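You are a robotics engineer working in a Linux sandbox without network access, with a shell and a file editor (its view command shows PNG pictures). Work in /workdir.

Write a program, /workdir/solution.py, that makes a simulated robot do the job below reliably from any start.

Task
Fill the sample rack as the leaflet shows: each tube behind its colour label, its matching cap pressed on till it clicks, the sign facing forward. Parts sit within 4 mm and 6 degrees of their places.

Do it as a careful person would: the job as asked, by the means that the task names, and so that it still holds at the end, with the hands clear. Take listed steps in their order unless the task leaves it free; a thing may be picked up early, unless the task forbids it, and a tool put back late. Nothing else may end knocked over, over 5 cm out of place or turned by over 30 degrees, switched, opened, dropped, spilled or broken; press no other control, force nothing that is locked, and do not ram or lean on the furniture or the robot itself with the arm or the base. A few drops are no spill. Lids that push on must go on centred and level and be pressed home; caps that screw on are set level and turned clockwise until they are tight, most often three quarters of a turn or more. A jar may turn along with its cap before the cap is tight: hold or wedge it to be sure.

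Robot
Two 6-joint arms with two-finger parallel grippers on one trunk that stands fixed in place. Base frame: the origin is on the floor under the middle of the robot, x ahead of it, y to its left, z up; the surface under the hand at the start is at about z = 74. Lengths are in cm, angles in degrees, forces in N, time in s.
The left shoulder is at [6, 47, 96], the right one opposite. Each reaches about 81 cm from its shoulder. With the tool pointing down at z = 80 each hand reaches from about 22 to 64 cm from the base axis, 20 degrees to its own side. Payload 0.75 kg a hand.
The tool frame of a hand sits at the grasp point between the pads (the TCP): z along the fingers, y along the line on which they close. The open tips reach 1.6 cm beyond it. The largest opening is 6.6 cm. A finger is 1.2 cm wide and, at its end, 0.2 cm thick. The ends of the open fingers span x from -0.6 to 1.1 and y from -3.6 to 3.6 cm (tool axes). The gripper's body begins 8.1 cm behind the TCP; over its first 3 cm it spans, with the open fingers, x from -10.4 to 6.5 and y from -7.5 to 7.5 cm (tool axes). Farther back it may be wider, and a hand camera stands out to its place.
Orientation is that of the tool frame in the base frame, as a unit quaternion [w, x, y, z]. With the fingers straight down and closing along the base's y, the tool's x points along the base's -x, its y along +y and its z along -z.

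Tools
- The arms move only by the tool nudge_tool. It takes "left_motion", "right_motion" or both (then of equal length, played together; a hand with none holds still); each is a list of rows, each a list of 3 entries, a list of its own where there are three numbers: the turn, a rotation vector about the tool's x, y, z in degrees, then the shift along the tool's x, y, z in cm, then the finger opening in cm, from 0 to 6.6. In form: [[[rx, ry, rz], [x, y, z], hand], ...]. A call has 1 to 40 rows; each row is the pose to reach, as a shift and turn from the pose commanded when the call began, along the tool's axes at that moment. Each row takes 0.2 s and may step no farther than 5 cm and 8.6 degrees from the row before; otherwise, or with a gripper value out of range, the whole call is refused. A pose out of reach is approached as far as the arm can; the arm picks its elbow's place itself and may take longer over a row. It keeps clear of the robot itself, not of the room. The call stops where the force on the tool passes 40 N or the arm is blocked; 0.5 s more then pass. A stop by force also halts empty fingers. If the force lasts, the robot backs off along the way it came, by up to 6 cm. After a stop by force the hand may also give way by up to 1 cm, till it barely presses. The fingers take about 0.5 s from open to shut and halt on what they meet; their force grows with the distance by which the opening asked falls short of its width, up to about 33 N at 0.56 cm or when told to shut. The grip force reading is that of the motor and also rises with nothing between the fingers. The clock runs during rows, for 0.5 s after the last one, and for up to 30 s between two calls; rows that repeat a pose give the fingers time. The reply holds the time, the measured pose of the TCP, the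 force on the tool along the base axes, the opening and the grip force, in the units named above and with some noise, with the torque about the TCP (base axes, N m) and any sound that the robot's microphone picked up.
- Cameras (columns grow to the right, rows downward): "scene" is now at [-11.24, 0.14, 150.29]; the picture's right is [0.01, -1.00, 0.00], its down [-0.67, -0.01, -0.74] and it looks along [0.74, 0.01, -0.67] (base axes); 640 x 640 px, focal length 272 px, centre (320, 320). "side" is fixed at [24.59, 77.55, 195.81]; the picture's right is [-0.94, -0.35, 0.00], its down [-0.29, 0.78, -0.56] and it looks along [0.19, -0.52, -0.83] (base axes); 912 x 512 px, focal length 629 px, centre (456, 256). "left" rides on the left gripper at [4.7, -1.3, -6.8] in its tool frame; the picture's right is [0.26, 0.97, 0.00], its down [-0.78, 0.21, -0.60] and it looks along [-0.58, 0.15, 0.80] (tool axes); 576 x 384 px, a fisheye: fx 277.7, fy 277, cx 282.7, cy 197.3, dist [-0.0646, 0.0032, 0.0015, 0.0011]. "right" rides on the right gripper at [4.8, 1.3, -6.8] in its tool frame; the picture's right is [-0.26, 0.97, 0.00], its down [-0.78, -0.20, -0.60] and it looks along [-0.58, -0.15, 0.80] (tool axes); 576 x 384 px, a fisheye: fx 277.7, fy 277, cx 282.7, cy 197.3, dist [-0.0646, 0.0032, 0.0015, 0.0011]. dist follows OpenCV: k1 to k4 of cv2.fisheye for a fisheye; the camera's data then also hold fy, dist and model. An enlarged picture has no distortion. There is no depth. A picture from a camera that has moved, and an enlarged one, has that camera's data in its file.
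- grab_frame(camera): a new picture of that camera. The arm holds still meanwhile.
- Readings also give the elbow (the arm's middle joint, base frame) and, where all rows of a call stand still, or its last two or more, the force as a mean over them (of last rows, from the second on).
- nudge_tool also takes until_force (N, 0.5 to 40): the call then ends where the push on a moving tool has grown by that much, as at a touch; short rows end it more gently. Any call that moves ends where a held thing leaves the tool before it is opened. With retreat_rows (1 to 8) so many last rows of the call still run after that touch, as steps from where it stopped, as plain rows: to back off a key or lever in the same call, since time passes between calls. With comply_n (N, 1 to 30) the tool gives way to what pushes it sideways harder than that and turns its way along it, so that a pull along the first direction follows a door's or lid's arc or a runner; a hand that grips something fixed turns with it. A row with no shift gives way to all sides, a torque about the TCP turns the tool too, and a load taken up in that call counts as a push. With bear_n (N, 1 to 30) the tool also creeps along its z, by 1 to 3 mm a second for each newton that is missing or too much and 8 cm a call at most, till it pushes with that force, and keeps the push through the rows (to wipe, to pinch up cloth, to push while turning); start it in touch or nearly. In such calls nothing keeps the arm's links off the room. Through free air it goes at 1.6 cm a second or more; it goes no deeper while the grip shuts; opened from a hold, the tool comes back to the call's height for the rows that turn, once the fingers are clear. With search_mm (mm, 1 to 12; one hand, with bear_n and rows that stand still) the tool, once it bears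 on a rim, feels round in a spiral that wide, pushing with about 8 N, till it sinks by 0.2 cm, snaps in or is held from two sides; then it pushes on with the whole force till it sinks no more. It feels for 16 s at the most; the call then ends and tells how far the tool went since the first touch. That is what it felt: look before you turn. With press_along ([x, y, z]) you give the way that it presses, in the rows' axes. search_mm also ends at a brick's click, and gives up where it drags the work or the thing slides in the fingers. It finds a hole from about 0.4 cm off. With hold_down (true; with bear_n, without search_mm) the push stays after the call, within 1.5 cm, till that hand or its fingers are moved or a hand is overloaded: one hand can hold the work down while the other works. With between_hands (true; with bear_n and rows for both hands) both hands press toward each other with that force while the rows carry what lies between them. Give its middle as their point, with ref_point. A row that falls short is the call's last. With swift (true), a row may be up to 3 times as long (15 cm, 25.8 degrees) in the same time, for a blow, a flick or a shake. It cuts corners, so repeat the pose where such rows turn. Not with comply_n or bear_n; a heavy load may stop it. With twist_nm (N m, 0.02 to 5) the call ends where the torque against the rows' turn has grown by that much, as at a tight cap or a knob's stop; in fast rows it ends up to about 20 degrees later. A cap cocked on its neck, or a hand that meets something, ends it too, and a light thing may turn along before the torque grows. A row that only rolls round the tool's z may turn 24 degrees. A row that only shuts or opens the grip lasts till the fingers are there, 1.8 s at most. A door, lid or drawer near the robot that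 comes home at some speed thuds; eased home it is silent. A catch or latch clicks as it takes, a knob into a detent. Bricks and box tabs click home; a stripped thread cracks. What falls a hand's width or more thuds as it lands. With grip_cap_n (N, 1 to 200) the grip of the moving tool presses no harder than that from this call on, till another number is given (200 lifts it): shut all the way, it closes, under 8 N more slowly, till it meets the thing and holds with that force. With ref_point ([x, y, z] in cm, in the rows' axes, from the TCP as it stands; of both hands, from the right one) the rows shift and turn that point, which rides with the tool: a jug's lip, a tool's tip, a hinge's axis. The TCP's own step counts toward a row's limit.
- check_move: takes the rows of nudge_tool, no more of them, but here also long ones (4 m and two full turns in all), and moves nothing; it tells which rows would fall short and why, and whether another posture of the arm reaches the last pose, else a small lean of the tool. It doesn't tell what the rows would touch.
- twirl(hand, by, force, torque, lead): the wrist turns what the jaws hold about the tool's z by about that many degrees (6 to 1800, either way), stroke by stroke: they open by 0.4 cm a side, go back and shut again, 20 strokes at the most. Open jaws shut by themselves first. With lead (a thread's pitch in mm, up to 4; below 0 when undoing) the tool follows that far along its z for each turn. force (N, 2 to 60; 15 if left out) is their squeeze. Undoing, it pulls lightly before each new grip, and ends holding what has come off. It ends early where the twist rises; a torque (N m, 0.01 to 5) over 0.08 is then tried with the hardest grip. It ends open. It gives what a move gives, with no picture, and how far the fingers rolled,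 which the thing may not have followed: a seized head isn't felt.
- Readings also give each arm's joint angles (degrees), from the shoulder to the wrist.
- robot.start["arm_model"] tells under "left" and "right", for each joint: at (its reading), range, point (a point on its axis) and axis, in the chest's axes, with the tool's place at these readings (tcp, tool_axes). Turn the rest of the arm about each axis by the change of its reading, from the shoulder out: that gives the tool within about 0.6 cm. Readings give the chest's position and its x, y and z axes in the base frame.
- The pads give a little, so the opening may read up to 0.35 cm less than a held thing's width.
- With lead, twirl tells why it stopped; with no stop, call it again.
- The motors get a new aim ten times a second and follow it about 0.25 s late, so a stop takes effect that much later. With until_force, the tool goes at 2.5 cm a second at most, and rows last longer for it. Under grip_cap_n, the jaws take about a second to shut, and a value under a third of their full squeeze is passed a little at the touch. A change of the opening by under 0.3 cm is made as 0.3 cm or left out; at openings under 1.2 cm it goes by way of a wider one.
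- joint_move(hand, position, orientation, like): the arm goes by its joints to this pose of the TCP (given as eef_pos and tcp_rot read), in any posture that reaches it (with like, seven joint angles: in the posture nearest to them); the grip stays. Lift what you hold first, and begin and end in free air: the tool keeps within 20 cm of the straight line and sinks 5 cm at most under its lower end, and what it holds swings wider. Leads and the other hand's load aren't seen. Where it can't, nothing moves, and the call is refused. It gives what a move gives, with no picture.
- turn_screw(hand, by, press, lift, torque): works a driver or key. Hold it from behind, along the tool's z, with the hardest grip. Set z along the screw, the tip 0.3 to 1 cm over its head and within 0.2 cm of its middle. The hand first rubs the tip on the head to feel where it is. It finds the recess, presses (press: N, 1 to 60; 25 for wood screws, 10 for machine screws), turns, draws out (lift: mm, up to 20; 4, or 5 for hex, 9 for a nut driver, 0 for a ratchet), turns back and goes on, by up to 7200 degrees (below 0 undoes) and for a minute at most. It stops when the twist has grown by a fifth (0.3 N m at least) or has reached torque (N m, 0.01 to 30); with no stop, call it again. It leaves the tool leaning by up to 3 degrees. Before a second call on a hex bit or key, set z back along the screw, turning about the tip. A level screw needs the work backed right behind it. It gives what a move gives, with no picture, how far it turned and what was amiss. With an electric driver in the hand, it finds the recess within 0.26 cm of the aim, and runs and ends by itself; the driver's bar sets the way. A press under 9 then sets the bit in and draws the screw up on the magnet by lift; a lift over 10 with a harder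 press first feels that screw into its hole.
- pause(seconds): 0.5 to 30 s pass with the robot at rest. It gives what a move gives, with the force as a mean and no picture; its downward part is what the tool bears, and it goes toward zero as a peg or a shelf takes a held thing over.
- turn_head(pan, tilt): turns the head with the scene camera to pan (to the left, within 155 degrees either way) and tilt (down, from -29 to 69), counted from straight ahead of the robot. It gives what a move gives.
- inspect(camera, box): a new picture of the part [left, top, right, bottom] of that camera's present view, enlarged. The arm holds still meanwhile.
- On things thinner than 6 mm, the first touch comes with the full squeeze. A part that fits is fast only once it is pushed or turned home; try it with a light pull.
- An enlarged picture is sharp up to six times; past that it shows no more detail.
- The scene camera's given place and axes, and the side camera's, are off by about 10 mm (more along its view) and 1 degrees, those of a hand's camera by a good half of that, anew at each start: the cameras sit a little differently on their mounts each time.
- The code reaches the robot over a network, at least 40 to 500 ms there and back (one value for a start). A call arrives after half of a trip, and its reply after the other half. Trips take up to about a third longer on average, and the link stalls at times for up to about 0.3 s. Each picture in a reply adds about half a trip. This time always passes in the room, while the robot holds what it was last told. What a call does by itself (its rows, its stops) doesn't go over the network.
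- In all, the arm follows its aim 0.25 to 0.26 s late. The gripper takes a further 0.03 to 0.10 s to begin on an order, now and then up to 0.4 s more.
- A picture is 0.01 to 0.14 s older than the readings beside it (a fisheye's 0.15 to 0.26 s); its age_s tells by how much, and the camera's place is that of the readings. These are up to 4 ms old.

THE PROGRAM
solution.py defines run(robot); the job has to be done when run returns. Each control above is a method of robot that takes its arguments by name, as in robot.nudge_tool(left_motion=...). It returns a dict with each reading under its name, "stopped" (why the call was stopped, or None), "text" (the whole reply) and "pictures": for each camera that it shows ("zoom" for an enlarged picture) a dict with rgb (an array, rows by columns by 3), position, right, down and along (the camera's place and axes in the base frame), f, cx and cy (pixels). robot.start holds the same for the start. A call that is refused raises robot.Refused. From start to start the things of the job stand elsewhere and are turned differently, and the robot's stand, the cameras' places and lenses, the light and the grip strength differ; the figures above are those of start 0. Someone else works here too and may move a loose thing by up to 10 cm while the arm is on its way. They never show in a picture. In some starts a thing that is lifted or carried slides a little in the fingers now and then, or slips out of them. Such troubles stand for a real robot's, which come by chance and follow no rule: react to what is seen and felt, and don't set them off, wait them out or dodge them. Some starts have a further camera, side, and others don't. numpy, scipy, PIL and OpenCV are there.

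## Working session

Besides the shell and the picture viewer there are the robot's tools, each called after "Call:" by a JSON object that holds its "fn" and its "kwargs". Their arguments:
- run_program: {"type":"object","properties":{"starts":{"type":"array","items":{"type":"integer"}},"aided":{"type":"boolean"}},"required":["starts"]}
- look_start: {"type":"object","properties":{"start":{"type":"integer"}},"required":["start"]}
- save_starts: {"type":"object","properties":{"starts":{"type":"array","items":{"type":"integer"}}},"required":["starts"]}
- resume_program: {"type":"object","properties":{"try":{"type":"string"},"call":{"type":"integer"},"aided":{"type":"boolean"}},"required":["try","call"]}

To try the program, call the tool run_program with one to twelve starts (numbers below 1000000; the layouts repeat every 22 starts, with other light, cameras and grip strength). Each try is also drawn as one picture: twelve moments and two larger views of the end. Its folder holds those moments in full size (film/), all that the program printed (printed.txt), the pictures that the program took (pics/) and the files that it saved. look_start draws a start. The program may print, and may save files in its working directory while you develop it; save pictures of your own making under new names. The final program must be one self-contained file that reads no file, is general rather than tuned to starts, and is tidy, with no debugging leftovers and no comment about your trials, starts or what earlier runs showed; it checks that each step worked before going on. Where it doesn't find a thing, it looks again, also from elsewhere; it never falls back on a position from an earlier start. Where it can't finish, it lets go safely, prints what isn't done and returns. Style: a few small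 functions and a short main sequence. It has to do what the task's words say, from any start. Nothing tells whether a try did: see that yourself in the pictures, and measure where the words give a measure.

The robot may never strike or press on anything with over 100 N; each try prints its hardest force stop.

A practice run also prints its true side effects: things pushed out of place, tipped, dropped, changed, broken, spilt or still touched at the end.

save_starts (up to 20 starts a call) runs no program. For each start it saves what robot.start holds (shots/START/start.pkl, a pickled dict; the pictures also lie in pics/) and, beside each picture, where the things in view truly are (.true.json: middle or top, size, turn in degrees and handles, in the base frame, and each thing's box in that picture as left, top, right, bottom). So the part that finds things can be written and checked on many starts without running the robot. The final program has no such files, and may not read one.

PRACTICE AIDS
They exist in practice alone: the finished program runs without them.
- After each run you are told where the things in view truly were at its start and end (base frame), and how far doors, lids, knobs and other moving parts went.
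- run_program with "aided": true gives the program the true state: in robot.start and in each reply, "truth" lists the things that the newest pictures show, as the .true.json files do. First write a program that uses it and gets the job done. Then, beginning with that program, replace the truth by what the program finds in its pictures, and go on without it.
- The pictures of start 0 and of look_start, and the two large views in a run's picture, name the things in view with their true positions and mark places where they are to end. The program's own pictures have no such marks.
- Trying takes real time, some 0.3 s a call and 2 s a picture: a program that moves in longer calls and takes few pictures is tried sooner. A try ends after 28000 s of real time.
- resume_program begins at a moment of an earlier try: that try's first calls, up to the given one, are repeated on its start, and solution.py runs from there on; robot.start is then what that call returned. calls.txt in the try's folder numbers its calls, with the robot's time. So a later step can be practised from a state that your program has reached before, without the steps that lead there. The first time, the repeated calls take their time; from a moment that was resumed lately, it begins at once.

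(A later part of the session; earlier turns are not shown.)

```bash
cd /workdir && ls && wc -l src/* && cat final.sh mk.sh rep.sh
```

```text
__pycache__
a1.py
a2.py
a3.py
a4.py
a5.py
a6.py
a7.py
all_truth.txt
b1.py
b2.py
b3.py
b4.py
b5.py
b6.py
blk.pkl
cal.pkl
cal2.pkl
col.pkl
dev
final.sh
final_last.py
fing.pkl
geo.py
geo2.py
ins.py
insr.py
m1.py
m10.py
m11.py
m2.py
m3.py
m4.py
m5.py
m6.py
m7.py
m8.py
m9.py
mk.sh
mont.py
obs.pkl
obs2.pkl
p0.py
p1.py
p2.py
p3.py
p4.py
p5.py
p6.py
p7.py
p8.py
picks.pkl
pics
q1.py
q10.py
q11.py
q12.py
q13.py
q14.py
q15.py
q16.py
q17.py
q18.py
q19.py
q2.py
q20.py
q21.py
q22.py
q23.py
q24.py
q25.py
q26.py
q27.py
q28.py
q29.py
q3.py
q30.py
q31.py
q32.py
q33.py
q34.py
q35.py
q36.py
q37.py
q38.py
q4.py
q5.py
q6.py
q7.py
q8.py
q9.py
r1.py
r2.py
r3.py
r4.py
r5.py
r6.py
r7.py
rep.sh
res.py
runs
shots
solution.py
src
src_021
src_022
src_029
src_030
src_036
src_038
start0
sups.py
surveys.pkl
v
   76 src/a_geometry.py
  167 src/b_arm.py
  122 src/c_things.py
  152 src/d_view.py
  118 src/e_cameras.py
   54 src/f_find.py
  188 src/g_bench.py
   58 src/h_plan.py
  198 src/i_parts.py
  139 src/j_rack.py
  156 src/k_sign.py
   92 src/z_main.py
 1520 total
#!/bin/sh
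cd /workdir; cat src/*.py | grep -v '^\s*trace(' > solution.py; python -m py_compile solution.py; cp solution.py final_last.py
awk 'length>120{c++} END{print NR" lines, "c+0" over 120"}' solution.py
#!/bin/sh
cd /workdir; cat src/*.py dev/dbg.py "$@" > solution.py; python -m py_compile solution.py
#!/bin/sh
# short report of a batch
for d in /workdir/runs/$1_start*; do echo "== $(basename $d) in: $(grep -c ' in ' $d/out.txt) last: $(tail -1 $d/out.txt | cut -c1-60)"; grep '^!!\|Error' $d/out.txt | cut -c1-110 | head -${2:-8}; done
```

```bash
cd /workdir && cat src/a_geometry.py src/b_arm.py src/c_things.py
```

```text
import itertools

import cv2
import numpy as np
from scipy.optimize import least_squares, linear_sum_assignment
from scipy.spatial.transform import Rotation

X, Y, Z = np.eye(3)


# ---------------------------------------------------------------- frames

def turn(axis, degrees):
    return cv2.Rodrigues(np.radians(degrees) * np.asarray(axis, float))[0]


def frame(rotation=np.eye(3), position=(0, 0, 0)):
    pose = np.eye(4)
    pose[:3, :3], pose[:3, 3] = rotation, position
    return pose


def shift(vector):
    return frame(position=vector)


def inverse(pose):
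    return frame(pose[:3, :3].T, -pose[:3, :3].T @ pose[:3, 3])


def apply(pose, points):
    return np.asarray(points) @ pose[:3, :3].T + pose[:3, 3]


def twist(vector):
    """The pose for a rotation vector (degrees) followed by a shift (cm)."""
    return frame(turn(vector[:3], 1), vector[3:6])


def untwist(pose):
    return np.r_[Rotation.from_matrix(pose[:3, :3]).as_rotvec(degrees=True), pose[:3, 3]]


def norm(vectors):
    return np.linalg.norm(vectors, axis=-1)


def unit(vectors):
    return vectors / (norm(vectors)[..., None] + 1e-12)


def wrap(degrees):
    return (degrees + 180) % 360 - 180


def bearing(vector):
    return np.degrees(np.arctan2(vector[1], vector[0]))


def angle(a, b):
    return np.degrees(np.arccos(np.clip(unit(a) @ unit(b), -1, 1)))


def swing(a, b):
    """The shortest rotation that takes direction a to direction b."""
    return turn(unit(np.cross(a, b)), angle(a, b))


def between(start, end, share):
    step = untwist(inverse(start) @ end)
    return start @ twist(step * share)


def leaning(azimuth, tilt):
    """Tool axes with the fingers leaning from straight down toward an azimuth."""
    return turn(Z, azimuth) @ turn(Y, 180 - tilt)


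# ---------------------------------------------------------------- arms

UPPER_ARM, FOREARM, HAND, ELBOW_BEND, LONGEST = 30.58, 30.0, 19.97, 11.22, 60.0
JOINT_LOW = np.array([-170, -98, 20, -165, 5, -168])
JOINT_HIGH = np.array([170, 68.5, 165, 165, 120, 168])
JOINT_PLAY = np.array([[-0.1, -0.6, -0.7, -0.1, -0.3, -0.1], [0.1, 0.55, -0.1, 0.1, 0.1, 0.1]])
SHOULDER_LOAD = np.outer([-0.044, -0.016], [0, 1, 0, 0, 0, 0])


class Mishap(Exception):
    """A step went wrong."""


class Arm:
    """One arm. Poses are true ones: the joint readings plus the calibrated offsets."""

    def __init__(self, robot, side):
        self.robot, self.side = robot, side
        self.sign = 1 if side == "left" else -1
        self.shoulder = np.array([6, 47.0 * self.sign, 96])
        self.offset = np.zeros(6)
        self.play, self.snapped, self.adrift = JOINT_PLAY.copy(), False, True
        self.read(robot.start)
        self.aim, self.opening = self.joints.copy(), 6.6

    def forward(self, q):
        base = turn(Z, -self.sign * q[0])
        fore = base @ turn(Y, q[1] + q[2])
        tool = fore @ turn(Z, -self.sign * q[3]) @ turn(Y, q[4]) @ turn(Z, -self.sign * q[5])
        elbow = self.shoulder + UPPER_ARM * (base @ turn(Y, q[1] + ELBOW_BEND))[:, 2]
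        return frame(tool, elbow + FOREARM * fore[:, 2] + HAND * tool[:, 2])

    def solve(self, pose):
        """Joint angles for a pose, with the elbow up and the wrist bent down."""
        wrist = pose[:3, 3] - HAND * pose[:3, 2] - self.shoulder
        span, azimuth = norm(wrist), bearing(wrist)
        cosines = [(UPPER_ARM ** 2 + span ** 2 - FOREARM ** 2) / (2 * UPPER_ARM * span),
                   (span ** 2 - UPPER_ARM ** 2 - FOREARM ** 2) / (2 * UPPER_ARM * FOREARM)]
        lift, bend = np.degrees(np.arccos(np.clip(cosines, -1, 1)))
        upper = angle(wrist, Z) - lift
        rest = (turn(Z, azimuth) @ turn(Y, upper + bend)).T @ pose[:3, :3]
        return np.array([-self.sign * azimuth, upper - ELBOW_BEND, bend + ELBOW_BEND,
                         -self.sign * bearing(rest[:, 2]), angle(rest[:, 2], Z),
                         -self.sign * bearing(rest[2] * [-1, 1, 0])])

    def margin(self, pose):
        """Degrees between the joints at a pose and their limits; negative where out of reach."""
        q = self.solve(pose)
        return min((q - JOINT_LOW).min(), (JOINT_HIGH - q).min())

    def drawn_in(self, pose):
        """A pose shifted toward the shoulder as far as needed to be in reach."""
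        wrist = pose[:3, 3] - HAND * pose[:3, 2] - self.shoulder
        excess = norm(wrist[:2]) - np.sqrt(max(LONGEST ** 2 - wrist[2] ** 2, 0))
        return shift(-max(excess, 0) * unit(wrist * (X + Y))) @ pose

    def read(self, reply):
        self.joints = np.delete(reply[self.side + "_joint angles"], 2)
        self.width = reply[self.side + "_gripper_width"]
        self.snapped |= "snap" in reply["text"]
        self.reply = reply

    @property
    def pose(self):
        return self.forward(self.joints + self.offset)

    def slack(self, q):
        """How far the command lies from each joint as it creeps down (row 0) or up (row 1)."""
        reach = UPPER_ARM * np.sin(np.radians(q[1] + ELBOW_BEND)) + FOREARM * np.sin(np.radians(q[1] + q[2]))
        return self.play + reach * SHOULDER_LOAD

    def lead(self, path):
        """Joint commands along a path of true angles, and the way each joint turns last."""
        aims, last, way = [], self.joints, np.zeros(6)
        for q in np.array(path) - self.offset:
            way = np.where(abs(q - last) > 0.08, np.sign(q - last), way)
            ahead = np.choose(way > 0, self.slack(q))
            aims += [np.where(way == 0, self.aim, angles + ahead) for angles in ([q] if aims else [last, q])]
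            last = np.where(abs(q - last) > 0.08, q, last)
        return aims, way

    def follow(self, path, free=True):
        """Follows a path of true joint angles; in free air it also learns the joints' play."""
        aims, way = self.lead(path)
        self.send(aims + aims[-1:])
        if free and self.reply["stopped"]:
            raise Mishap(f"the {self.side} arm {self.reply['stopped']}")
        surplus = self.aim - self.joints - self.slack(self.joints)
        self.adrift |= free and abs(surplus).max() > 2
        if free and not self.adrift:
            self.play += 0.5 * np.clip(surplus, -1, 1) * [way < 0, way > 0]
            self.play = np.clip(self.play, JOINT_PLAY - 0.7, JOINT_PLAY + 0.7)
            self.play += np.maximum(self.play[0] - self.play[1], 0) * [way > 0, way < 0] * [[-1], [1]]
        return self.reply

    def rows(self, aims):
        origin = inverse(self.forward(self.aim))
        steps = [untwist(origin @ self.forward(q)) for q in aims]
        return [[step[:3].tolist(), step[3:].tolist(), float(self.opening)] for step in steps]

    def send(self, aims, **options):
        """Plays joint commands, cut into rows and calls of allowed length."""
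        fine = []
        for start, end in zip([self.aim] + list(aims), aims):
            for count in itertools.count(1):
                piece = np.linspace(start, end, count + 1)
                poses = [self.forward(q) for q in piece]
                steps = np.array([untwist(inverse(a) @ b) for a, b in zip(poses, poses[1:])])
                if norm(steps[:, :3]).max() < 7.5 and norm(steps[:, 3:]).max() < 4.5:
                    break
            fine += list(piece[1:])
        for first in range(0, len(fine), 40):
            part = fine[first:first + 40]
            self.read(self.robot.nudge_tool(**{self.side + "_motion": self.rows(part)}, **options))
            self.aim = part[-1]
            if self.reply["stopped"]:
                self.aim, self.adrift = self.joints + self.slack(self.joints).mean(0), True
                break
        return self.reply

    def line(self, goal, step=3.0):
        start = self.pose
        change = untwist(inverse(start) @ goal)
        count = int(max(norm(change[:3]) / 2, norm(change[3:])) / step) + 1
        return [self.solve(between(start, goal, (i + 1) / count)) for i in range(count)]

    def move(self, goal, step=3.0, free=True):
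        return self.follow(self.line(goal, step), free)

    def travel(self, goal):
        return self.follow([self.solve(goal)])

    def anchor(self):
        """Makes the commanded pose known again by commanding the present one outright."""
        self.aim = self.joints + self.slack(self.joints).mean(0)
        pose = self.forward(self.aim)
        x, y, z, w = Rotation.from_matrix(pose[:3, :3]).as_quat()
        self.read(self.robot.joint_move(hand=self.side, position=pose[:3, 3].tolist(),
                                        orientation=[w, x, y, z], like=np.insert(self.aim, 2, 0).tolist()))
        self.adrift = False

    def settle(self, goal, point=(0, 0, 0), within=0.12, tries=5):
        """Brings a point that rides with the tool to where it lies at the goal pose."""
        for _ in range(tries):
            miss = apply(goal, point) - apply(self.pose, point)
            if norm(miss * [1, 1, 0.4]) < within and angle(goal[:3, 2], self.pose[:3, 2]) < 0.8:
                return True
            self.move(goal)
        return False

    def softness(self):
        """How much farther than at short reach the command must lie beyond a touch to press as hard."""
        return max(norm((self.pose[:3, 3] - self.shoulder)[:2]) / 42, 1) ** 2

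    def push(self, goal, rows=2):
        """Against a load: adds to the command what the tool still lacks of a goal."""
        aim = self.aim + self.solve(goal) - self.offset - self.joints
        return self.send([*np.linspace(self.aim, aim, rows + 1)[1:], aim])

    def relax(self):
        return self.send([self.joints + self.slack(self.joints).mean(0)] * 2)

    def grip(self, opening, **options):
        self.opening = opening
        return self.send([self.aim] * 3, **options)


# ---------------------------------------------------------------- the things and their outlines

TABLE = 74.0
COLOURS = ["green", "pink", "orange", "purple", "black", "red", "blue", "yellow"]
ORANGE, BLACK = COLOURS.index("orange"), COLOURS.index("black")
WOOD, DARK, LIGHT, BARE, VIVID_ORANGE, GREY, DIM, BLUISH = len(COLOURS) + np.arange(8)

# The rack's frame: x to the right, y to the back, z up from the table. Back row first.
RACK_PROFILE = np.array([(0, -7.3, 0), (0, -7.3, 3.6), (0, -1.3, 3.6), (0, -1.3, 6.8),
                         (0, 5.4, 6.8), (0, 5.4, 11.8), (0, 7.3, 11.8), (0, 7.3, 0)])
RACK_BLOCKS = np.array([[(-15, y, 0), (15, 7.3, z)] for _, y, z in RACK_PROFILE[1:6:2]])
HOLES = np.array([(x + 6.5 * i, y, z) for x, y, z in ((-8.125, 1.9, 6.8), (-11.375, -4.5, 3.6)) for i in range(4)])
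LABELS = np.array([(x, -1.3, 5.4) if z > 5 else (x, -7.3, 2.2) for x, _, z in HOLES])
HOLE_RADIUS = 1.39
FINGER_CORNERS = np.array([(-0.08, 0, 1.5), (-1.68, 0.45, -3), (0.89, 0.19, 1.51), (1.52, 1.49, -1.5)])
SHAPES = {"tube": [(0.15, 9.0, 1.15)], "cap": [(0, 1.35, 1.6), (1.35, 1.9, 1.15)]}
SEAT_HEIGHTS, SEAT_DEPTHS = {"tube": -2.6, "cap": 5.8}, {"tube": 2.6, "cap": 1.1}
SLOT, SLOT_HALF, SLOT_DEPTH = np.array([0, 6.35, 11.8]), np.array([10.15, 0.35, 0]), 1.8


def edge(start, end, inward, layer, count=None):
    """Rows of a point, its edge's direction, the way inward, and the picture layer that is high there."""
    start, end = np.array(start, float), np.array(end, float)
    count = count or int(norm(end - start) / 0.6) + 1
    points = start + np.outer((np.arange(count) + 0.5) / count, end - start)
    return np.c_[points, np.tile(np.r_[unit(end - start), unit(np.array(inward)), layer], (count, 1))]


def arc(centre, radius, layer, first=0, last=360, count=28):
    angles = np.radians(first + (np.arange(count) + 0.5) / count * (last - first))
    outward = np.c_[np.cos(angles), np.sin(angles), 0 * angles]
    return np.c_[centre + radius * outward, np.cross(Z, outward), -outward, np.full(count, layer)]


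def rectangle(centre, across, up, layer):
    return np.vstack([edge(centre + a - b, centre + a + b, -a, layer)
                      for a, b in ((across, up), (-across, up), (up, across), (-up, across))])


def crosses(blocks, starts, ends):
    """Which straight lines pass through any of these boxes."""
    limits = (blocks[:, :, None] + [[[0.03]], [[-0.03]]] - starts) / (ends - starts + 1e-9)
    return (limits.min(1).max(2).clip(0) < limits.max(1).min(2).clip(None, 1)).any(0)


def rack_outline(eye):
    faces, rims, marks = [-Y, Z, -Y, Z, -Y, Z, Y], [], []
    for i, (start, end) in enumerate(zip(RACK_PROFILE, RACK_PROFILE[1:])):
        sides = [(start + 15 * side, end + 15 * side, side) for side in (X, -X)]
        for a, b, other in sides + [(end - 15 * X, end + 15 * X, faces[(i + 1) % 7])] * (i in (0, 2, 4, 5)):
            if (eye - a) @ faces[i] * ((eye - a) @ other) < 0:
                rims.append(edge(a, b, -faces[i] - other, WOOD))
    rims = np.vstack(rims)
    outside = rims[:, :3] - 0.15 * rims[:, 6:9]
    rims = rims[~crosses(RACK_BLOCKS, outside, 2 * outside - eye)]
    for hole, label in zip(HOLES, LABELS):
        marks += [arc(hole, HOLE_RADIUS, DARK)] * int(angle(eye - hole, Z) < 78)
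        marks += [rectangle(label, 1.83 * X, 1.2 * Z, LIGHT)] * int(angle(eye - label, -Y) < 78)
    edges = np.vstack([rims, rectangle(SLOT, SLOT_HALF * X, SLOT_HALF * Y, DARK)] + marks)
    return edges[~crosses(RACK_BLOCKS, edges[:, :3], eye)]


def finger_outline(opening):
    low, inner_root, high, outer_root = FINGER_CORNERS + opening / 2 * Y
    edges = np.vstack([edge(low, inner_root, X + Y, DIM, 24), edge(high, outer_root, -X - Y, DIM, 20),
                       edge(low + X, low, Y - Z, DIM, 4)])
    return np.vstack([edges, edges * [1, -1, 1, 1, -1, 1, 1, -1, 1, 1]])


def sign_outline(eye):
    """The blue band along the top of the printed face."""
    return rectangle(np.array([0, -0.25, 7.42]), 10 * X, 2.08 * Z, BLUISH)


def lattice(block, step):
    """Points that fill a box."""
    axes = [np.linspace(low, high, int(np.ceil((high - low) / step)) + 1) for low, high in np.transpose(block)]
    return np.stack(np.meshgrid(*axes), -1).reshape(-1, 3)


class Thing:
    """Boxes in a frame that sits in the middle of the thing's underside, each grown sideways by a radius."""

    def __init__(self, name, blocks, radius=0.0):
        self.name, self.blocks, self.radius = name, np.array(blocks, float), radius
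        self.pose, self.done, self.doubts = None, False, []

    def hull(self, step=99):
        grown = self.blocks + np.outer([-1, 1], X + Y) * self.radius
        return np.vstack([lattice(block, step) for block in grown])

    def distance(self, points):
        local = apply(inverse(self.pose), points)
        outside = np.maximum(self.blocks[:, None, 0] - local, local - self.blocks[:, None, 1])
        return np.maximum(norm(outside[..., :2].clip(0)) - self.radius, outside[..., 2]).min(0)


class Part(Thing):
    """A tube or a cap; its seat is where it belongs in the rack's frame."""

    def __init__(self, colour, kind):
        self.layer, self.kind, self.seat = COLOURS.index(colour), kind, None
        radius, self.height = (1.35, 9.5) if kind == "tube" else (1.6, 1.9)
        super().__init__(f"{colour} {kind}", [[(0, 0, 0), (0, 0, self.height)]], radius)

    def outline(self, eye, instead={}):
        """The silhouette of its coloured cylinders; `instead` names layers that show some colours better."""
        pieces, layer = [], instead.get(self.layer, self.layer)
        for low, high, radius in SHAPES[self.kind]:
            pieces += [arc(z * Z, radius, layer) for z in (low, high)]
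            aside = np.degrees(np.arccos(min(radius / (norm(eye[:2]) + 1e-6), 1)))
            for outward in (turn(Z, bearing(eye) + way * aside) @ X for way in (-1, 1)):
                pieces.append(edge(radius * outward + low * Z, radius * outward + high * Z, -outward, layer))
        edges = np.vstack(pieces)
        rays = edges[:, :3] - eye
        nearest, free = -rays[:, :2] @ eye[:2] / (norm(rays[:, :2]) ** 2 + 1e-9), True
        for low, high, radius in SHAPES[self.kind]:
            shares = np.sort((np.array([[low], [high]]) - eye[2]) / (rays[:, 2] + 1e-9), 0)
            free &= norm(eye[:2] + np.clip(nearest, *shares)[:, None] * rays[:, :2]) > radius - 0.005
        return edges[free]
```

```bash
cd /workdir && cat src/d_view.py src/e_cameras.py src/f_find.py
```

```text
# ---------------------------------------------------------------- pictures

TABLE_GRID = np.array([(x, y, TABLE) for x in np.arange(24, 72, 1.5) for y in np.arange(-48, 49, 1.5)])
HUES = [(120, 25, 0.3), (-24, 14, 0.33), (19, 8, 0.6), (-86, 18, 0.28),
        (0, 1, 1), (0, 6.5, 0.5), (-134, 14, 0.42), (50, 10, 0.6)]
CONTRASTS = np.array([[0.2, -0.4, -1], [-0.5, -0.35, -0.15], [0, 0.4, 0.6]])


def ramp(values, low, high):
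    return np.clip((values - low) / (high - low), 0, 1)


def picture_layers(rgb):
    """For a picture balanced on the table: the share of each of the COLOURS, then the layers from WOOD to BLUISH."""
    hue, saturation, value = cv2.split(cv2.cvtColor(rgb, cv2.COLOR_RGB2HSV))
    layers = [ramp(abs(wrap(hue - middle)), 1.4 * width, width) * ramp(saturation, 0, full)
              for middle, width, full in HUES]
    layers[ORANGE] *= ramp(hue - 8 * value, 20, 16)
    layers[BLACK], grey = (ramp(value, light, light - 0.55) * ramp(saturation, 0.26, 0.16) for light in (0.75, 0.85))
    contrasts = np.float32(rgb @ CONTRASTS.T) / (blur(rgb.mean(2), 3)[..., None] + 0.06)
    bare = ramp(value, 0.55, 0.7) * ramp(saturation, 0.13, 0.08)
    vivid = layers[ORANGE] * ramp(saturation * value, 0.15, 0.7)
    bluish = ramp(abs(wrap(hue + 125)), 63, 45) * ramp(saturation, 0, 0.3)
    return [*layers, *cv2.split(contrasts), bare, vivid, grey, ramp(value, 0.75, 0.35), bluish]


def camera_pose(picture):
    axes = np.array([picture["right"], picture["down"], picture["along"]]).T
    return frame(Rotation.from_matrix(axes).as_matrix(), picture["position"])


def blur(image, sigma):
    return cv2.GaussianBlur(image, (0, 0), sigma)


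def sample(image, pixels):
    flat = np.float32(pixels).reshape(-1, 2)
    padded = np.resize(flat, (len(flat) // 512 + 1, 512, 2))
    values = cv2.remap(image, padded, None, cv2.INTER_LINEAR, borderMode=cv2.BORDER_REPLICATE)
    return values.reshape(-1, *image.shape[2:])[:len(flat)].reshape(pixels.shape[:-1] + image.shape[2:])


class View:
    """An enlarged picture, its camera's true pose, and the hand that stands in it, if any."""

    def __init__(self, picture, pose, white=None, hand=None, opening=0):
        self.pose, self.hand, self.opening = pose, hand, opening
        self.focal, self.centre = picture["f"], np.array([picture["cx"], picture["cy"]]) - 0.5
        self.size = np.array(picture["rgb"].shape[1::-1])
        rgb = blur(np.float32(picture["rgb"]), 0.7)
        self.white = self.table_colour(rgb) if white is None else white
        self.rgb = rgb / self.white
        self.layers = picture_layers(self.rgb)

    def table_colour(self, rgb):
        colours = sample(rgb, self.pixels(TABLE_GRID[self.sees(TABLE_GRID)]))
        ranked = colours[np.argsort(colours.min(1))]
        return np.median(ranked[int(0.5 * len(ranked)):int(0.85 * len(ranked))], 0)

    @property
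    def eye(self):
        return self.pose[:3, 3]

    def pixels(self, points):
        local = apply(inverse(self.pose), points)
        return local[..., :2] / np.maximum(local[..., 2:], 1e-3) * self.focal + self.centre

    def sees(self, points, border=2):
        """Which points lie in the picture and not behind a finger."""
        pixels = self.pixels(points)
        seen = ((pixels > border) & (pixels < self.size - 1 - border)).all(-1)
        if self.hand is not None:
            eye = apply(inverse(self.hand), self.eye)
            ray = apply(inverse(self.hand), points) - eye
            for x, tip in ((1.3, 1.0), (0.9, 1.9), (0.45, 1.85), (0, 1.8), (-0.4, 1.8), (-0.9, -0.5), (-1.7, -2.5)):
                share = (x - eye[0]) / np.minimum(ray[..., 0], -1e-6)
                y, z = eye[1] + share * ray[..., 1], eye[2] + share * ray[..., 2]
                seen &= (share > 1) | (z > tip) | (abs(y) < self.opening / 2 - 0.15)
        return seen

    def trace(self, outline, pose, border):
        """The visible edges of an outline at a pose, with their pixels and inward normals."""
        edges = outline(apply(inverse(pose), self.eye))
        edges = edges[self.sees(apply(pose, edges[:, :3]), border)]
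        pixels, ahead, inside = (self.pixels(apply(pose, edges[:, :3] + 0.01 * step))
                                 for step in (0, edges[:, 3:6], edges[:, 6:9]))
        normals = unit(ahead - pixels)[:, ::-1] * [-1, 1]
        return edges, pixels, normals * np.sign((normals * (inside - pixels)).sum(1))[:, None]

    def profiles(self, edges, pixels, normals, steps):
        """Each edge's layer along its normal."""
        spots = pixels[:, None] + steps[:, None] * normals[:, None]
        values = np.zeros(spots.shape[:2])
        for layer in set(edges[:, 9]):
            rows, image = edges[:, 9] == layer, self.layers[int(layer)]
            values[rows] = np.mean([sample(image, spots[rows] + aside * normals[rows, None, ::-1] * [-1, 1])
                                    for aside in (-1, 0, 1)], 0)
        return values

    def match(self, outline, pose, pivot, reach, grain):
        """For each edge point: how many grains off the picture's edge lies, how clear it is, how a twist moves it."""
        edges, pixels, normals = self.trace(outline, pose, grain * (reach + 2))
        steps = np.arange(-reach - 1.5, reach + 1.6, 0.5)
        values = self.profiles(edges, pixels, grain * normals, steps)
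        rise, steps = values[:, 4:] - values[:, :-4], steps[2:-2]
        best = np.argmax(np.minimum(rise, 0.6 + 0.2 * rise) * (1 - 0.3 * (steps / reach) ** 2), 1)
        best = best.clip(1, len(steps) - 2)
        before, peak, after = (rise[np.arange(len(rise)), best + i] for i in (-1, 0, 1))
        offsets = steps[best] + np.clip((before - after) / np.minimum(before - 2 * peak + after, -1e-6), -1, 1) / 4
        points = apply(inverse(pivot) @ pose, edges[:, :3])
        slopes = [((self.pixels(apply(pivot @ twist(1e-3 * way), points)) - pixels) * normals).sum(1) * 1e3
                  for way in np.eye(6)]
        return np.c_[offsets, np.clip(peak / 0.3 - 0.3, 0, 1), np.transpose(slopes) / grain]


def fit(views, outline, guess, spread, pivot=np.eye(4), reaches=(10, 6, 4, 3, 2, 2), grain=1):
    """Moves a pose till its outline lies on the pictures' edges; `spread` is how far it may twist about `pivot`.

    Gives the pose, the share of the outline that was found, and the twist's information matrix.
    """
    prior, total = np.diag(1 / (np.array(spread, float) + 1e-4) ** 2), np.zeros(6)
    for reach in reaches:
        place = guess @ pivot @ twist(total)
        found = np.vstack([view.match(outline, place @ inverse(pivot), place, reach, grain) for view in views])
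        offsets, clear, slopes, step = found[:, 0], found[:, 1], found[:, 2:], np.zeros(6)
        for width in np.maximum(reach / np.arange(2, 7), 0.5):
            weights = clear / (1 + ((offsets - slopes @ step) / width) ** 2) ** 2
            information = slopes.T @ (slopes * weights[:, None])
            step = np.linalg.solve(information + prior, slopes.T @ (weights * offsets) - prior @ total)
        total = untwist(twist(total) @ twist(step))
    support = np.sum((clear > 0.3) & (abs(offsets - slopes @ step) < reach / 2)) / max(len(found), 20)
    return guess @ pivot @ twist(total) @ inverse(pivot), support, information


def align(view, outline, guess, pivot, ranges, sigma):
    """Among a grid of twists about `pivot`, the best score of an outline on the picture's edges, and its pose."""
    edges, _, normals = view.trace(outline, guess, -20)
    twists = np.stack(np.meshgrid(*ranges), -1).reshape(-1, 6).astype(float)
    rotations = Rotation.from_rotvec(twists[:, :3], degrees=True).as_matrix()
    points = apply(inverse(pivot), edges[:, :3]) @ rotations.transpose(0, 2, 1) + twists[:, None, 3:]
    pixels, scores = view.pixels(apply(guess @ pivot, points)), np.zeros(len(twists))
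    for layer in set(edges[:, 9]):
        rows, image = edges[:, 9] == layer, blur(view.layers[int(layer)], sigma)
        inner, outer = (sample(image, pixels[:, rows] + way * normals[rows]) for way in (sigma, -sigma))
        scores += np.clip(inner - outer, -0.15, 0.4).sum(1)
    return scores.max(), guess @ pivot @ twist(twists[scores.argmax()]) @ inverse(pivot)


def span(limit, step):
    return step * np.arange(-round(limit / step), round(limit / step) + 1)


# ---------------------------------------------------------------- cameras and their calibration

WIDE, CLOSE, FINGERS = [90, 0, 490, 240], [150, 20, 430, 300], [90, 40, 490, 380]
HAND_BLOCKS = [[(-10.4, -7.5, -11), (6.5, 7.5, -8.1)], [(-4.5, -4.5, -24), (4.5, 4.5, -13)]]
OFFSET_SPREAD = np.array([1.5, 0.3, 0.3, 3, 2, 2.5])
SIGHTING_NOISE = np.array([0.1, 0.1, 0.1, 0.05, 0.05, 0.05])


def swivel(view, rack, degrees):
    """The rack's pose, turned about the camera by up to some degrees to where the view shows it."""
    turns = span(degrees, degrees / 13)
    return align(view, rack_outline, rack, inverse(rack) @ view.pose, [turns, turns, 2 * turns[9:18], 0, 0, 0], 1.5)[1]


class Hand(Arm):
    """An arm with its camera."""

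    def __init__(self, robot, side):
        super().__init__(robot, side)
        self.mount = self.nominal_mount = inverse(self.pose) @ camera_pose(robot.start["pictures"][side])
        self.white, self.sightings = None, []
        self.load, self.hold, self.first_hold = None, None, None
        camera = self.mount[:3, 3] + np.outer([-1.7, 1.7], X + Y + Z)
        self.body = np.vstack([lattice(block, 2.2) for block in HAND_BLOCKS + [camera]])

    def points(self, opening):
        """The hand's bulk in the tool frame."""
        depths = np.arange(0, 9.1, 0.75)
        finger = np.array([(x, opening / 2 + y, 1.5 - s) for s in depths for y in (0, 0.2 + 0.44 * s)
                           for x in np.linspace(-0.08 - 0.36 * s, 0.89 + 0.21 * s, 3)])
        return np.vstack([self.body, finger, finger * [1, -1, 1]])

    def look(self, box=WIDE):
        picture = self.robot.inspect(camera=self.side, box=box)["pictures"]["zoom"]
        self.joints = self.solve(camera_pose(picture) @ inverse(self.nominal_mount))
        view = View(picture, self.pose @ self.mount, self.white, self.pose, self.width)
        self.white = view.white
        return view

    def find_mount(self):
        """Finds the camera's true place on the hand from the outline of the fingers."""
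        for y, tilt in ((33, -20), (22, -12), (42, -5)):
            self.travel(frame(leaning(0, tilt), [30, self.sign * y, 100]))
            view = self.look(FINGERS)
            view.hand, edges = None, finger_outline(self.width)
            ranges = [0, 0, 0, span(1, 0.1), span(1.2, 0.1), span(2.1, 0.15)]
            guess = align(view, lambda eye: edges, self.pose, np.eye(4), ranges, 2)[1]
            tool, support, _ = fit([view], lambda eye: edges, guess, np.ones(6))
            if support > 0.9:
                self.mount = inverse(tool) @ view.pose
                return
        raise Mishap(f"the {self.side} camera does not show the fingers clearly")

    def viewpoints(self, target, count):
        """Poses above the table that look at a target from postures as unlike as possible."""
        poses = []
        for x, y, z, aside in itertools.product((26, 34, 42, 50), (0, 12, 24, 36), (95, 104), (-25, 0, 25)):
            place = np.array([x, self.sign * y, z])
            sight = target - place
            pose = frame(leaning(bearing(sight), min(angle(sight, -Z) - 12, 42)) @ turn(Z, aside), place)
            if self.margin(pose) > 5 and 20 < norm(sight) < 42 and abs(self.solve(pose)[3:]).max() < 100:
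                poses.append(pose)
        joints, chosen = np.array([self.solve(pose) for pose in poses]), [0]
        while len(chosen) < count:
            chosen.append(norm((joints[:, None] - joints[chosen]) / joints.std(0)).min(1).argmax())
        return [poses[i] for i in sorted(chosen, key=lambda i: joints[i, 0])]

    def sight(self, rack, station):
        """Looks at the rack and notes its pose in the camera beside the joint readings."""
        view = self.look()
        guess = swivel(view, rack, 9)
        pose, support, information = fit([view], rack_outline, guess, [5, 5, 5, 3, 3, 3], reaches=(12, 8, 5, 3, 2, 2))
        if support > 0.7:
            scatter = np.linalg.cholesky(np.linalg.inv(information) + np.diag(SIGHTING_NOISE ** 2))
            self.sightings.append((station, self.joints, inverse(view.pose) @ pose, np.linalg.inv(scatter)))


def calibrate(hands, stations):
    """Sets the joint offsets that make all sightings agree, and gives the rack's pose at each station."""
    def racks(x):
        return [rack @ twist(np.r_[0, 0, change, 0]) for rack, change in zip(stations, x[12:].reshape(-1, 3))]

    def errors(x):
        poses, offsets = racks(x), x[:12].reshape(2, 6)
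        return np.concatenate([(offsets / OFFSET_SPREAD).ravel(), x[12:] / 10] + [
            weight @ untwist(inverse(hand.forward(joints + offset) @ hand.mount @ seen) @ poses[station])
            for hand, offset in zip(hands, offsets) for station, joints, seen, weight in hand.sightings])

    best = least_squares(errors, np.zeros(12 + 3 * len(stations)), loss="soft_l1", ftol=1e-5).x
    hands[0].offset, hands[1].offset = best[:12].reshape(2, 6)
    return racks(best)


class Head:
    """The scene camera."""

    def __init__(self, robot):
        self.robot, self.correction, self.white = robot, np.eye(4), None
        robot.turn_head(pan=0, tilt=48)
        self.whole = robot.grab_frame(camera="scene")["pictures"]["scene"]

    def look(self, target, radius):
        local = apply(inverse(self.correction @ camera_pose(self.whole)), target)
        middle = local[:2] / local[2] * self.whole["f"] + [self.whole["cx"], self.whole["cy"]]
        half = radius / local[2] * self.whole["f"]
        box = np.clip(np.r_[middle - half, middle + half], 0, len(self.whole["rgb"])).astype(int).tolist()
        picture = self.robot.inspect(camera="scene", box=box)["pictures"]["zoom"]
        view = View(picture, self.correction @ camera_pose(picture), self.white)
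        self.white = view.white
        return view

    def adjust(self, view, seen, rack):
        """Corrects the camera's pose from a view that shows the rack near `seen`, while it truly stands at `rack`."""
        seen = swivel(view, seen, 2.6)
        seen = fit([view], rack_outline, seen, [1, 1, 1, 1, 1, 1.5], inverse(seen) @ view.pose)[0]
        self.correction = rack @ inverse(seen) @ self.correction


# ---------------------------------------------------------------- finding things

ON_TABLE = [0, 0, 10, 3, 3, 0]


def search_table(view, outline, centre, extent, yaws, height_error=0):
    """The pose on the table, around a centre, at which an outline is best found, and the share found."""
    scale = view.focal / norm(view.eye - centre)
    ranges = [0, 0, 0, span(extent[0], 1.2), span(extent[1], 1.2), 0]
    found = [align(view, outline, frame(turn(Z, yaw), centre), frame(turn(Z, -yaw)), ranges, 0.6 * scale)
             for yaw in yaws]
    reaches = (int(1.5 * scale), int(scale), 5, 3, 2, 2)
    fits = [fit([view], outline, pose, [1, 1, 10, 3, 3, height_error], reaches=reaches)[:2]
            for _, pose in sorted(found, key=lambda pair: -pair[0])[:3]]
    pose, support = max(fits, key=lambda pair: pair[1])
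    return frame(turn(Z, bearing(pose[:3, 0])), [*pose[:2, 3], centre[2]]), support


def probes(view, part, middles, axis):
    """Pixels inside and just outside a part's silhouette, were it at each of these places; -9 where unseen."""
    rays = unit(middles - view.eye)
    aside = unit(np.cross(axis, rays))
    upward, end = np.cross(rays, aside), part.radius * abs(rays @ axis)[:, None]
    inside = [(0.4 * i * part.radius, j, 0) for i in (-1, 1) for j in (-0.7, -0.35, 0, 0.35, 0.7)]
    outside = [(i * (part.radius + 0.7), j, 0) for i in (-1, 1) for j in (-0.5, 0, 0.5)] + [(0, -1, -0.7), (0, 1, 0.7)]
    points = np.array([middles + i * aside + j * part.height / 2 * axis + (j * end + beyond) * upward
                       for i, j, beyond in inside + outside])
    return np.where(view.sees(points)[..., None], view.pixels(points), -9)


def blot(view, image, points):
    """Blanks what some points span in a view."""
    if apply(inverse(view.pose), points)[:, 2].min() > 1:
        cv2.fillConvexPoly(image, cv2.convexHull(np.int32(view.pixels(points).clip(-5000, 5000))), 0)


def closed(image, size):
    return cv2.morphologyEx(image, cv2.MORPH_CLOSE, np.ones((size, size)))


def evidence(view, part, pixels, others):
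    """How well the probes show the part's colour inside only; `others` are point sets that hide or mimic it."""
    colour = ramp(view.layers[part.layer], 0.25, 0.65)
    if part.layer == BLACK:
        value = view.rgb.max(2)
        colour = np.minimum(colour, ramp(value / (closed(value, 45) + 1e-3), 0.6, 0.35))
    colour = closed(colour, 5)
    for points in others:
        blot(view, colour, points)
    seen, shown = pixels[..., 0] > 0, sample(colour, pixels)
    inside = ((shown[:10] - sample(view.layers[BARE] * (1 - colour), pixels[:10])) * seen[:10]).mean(0)
    return inside - 1.5 * (shown[10:] * seen[10:]).mean(0)
```

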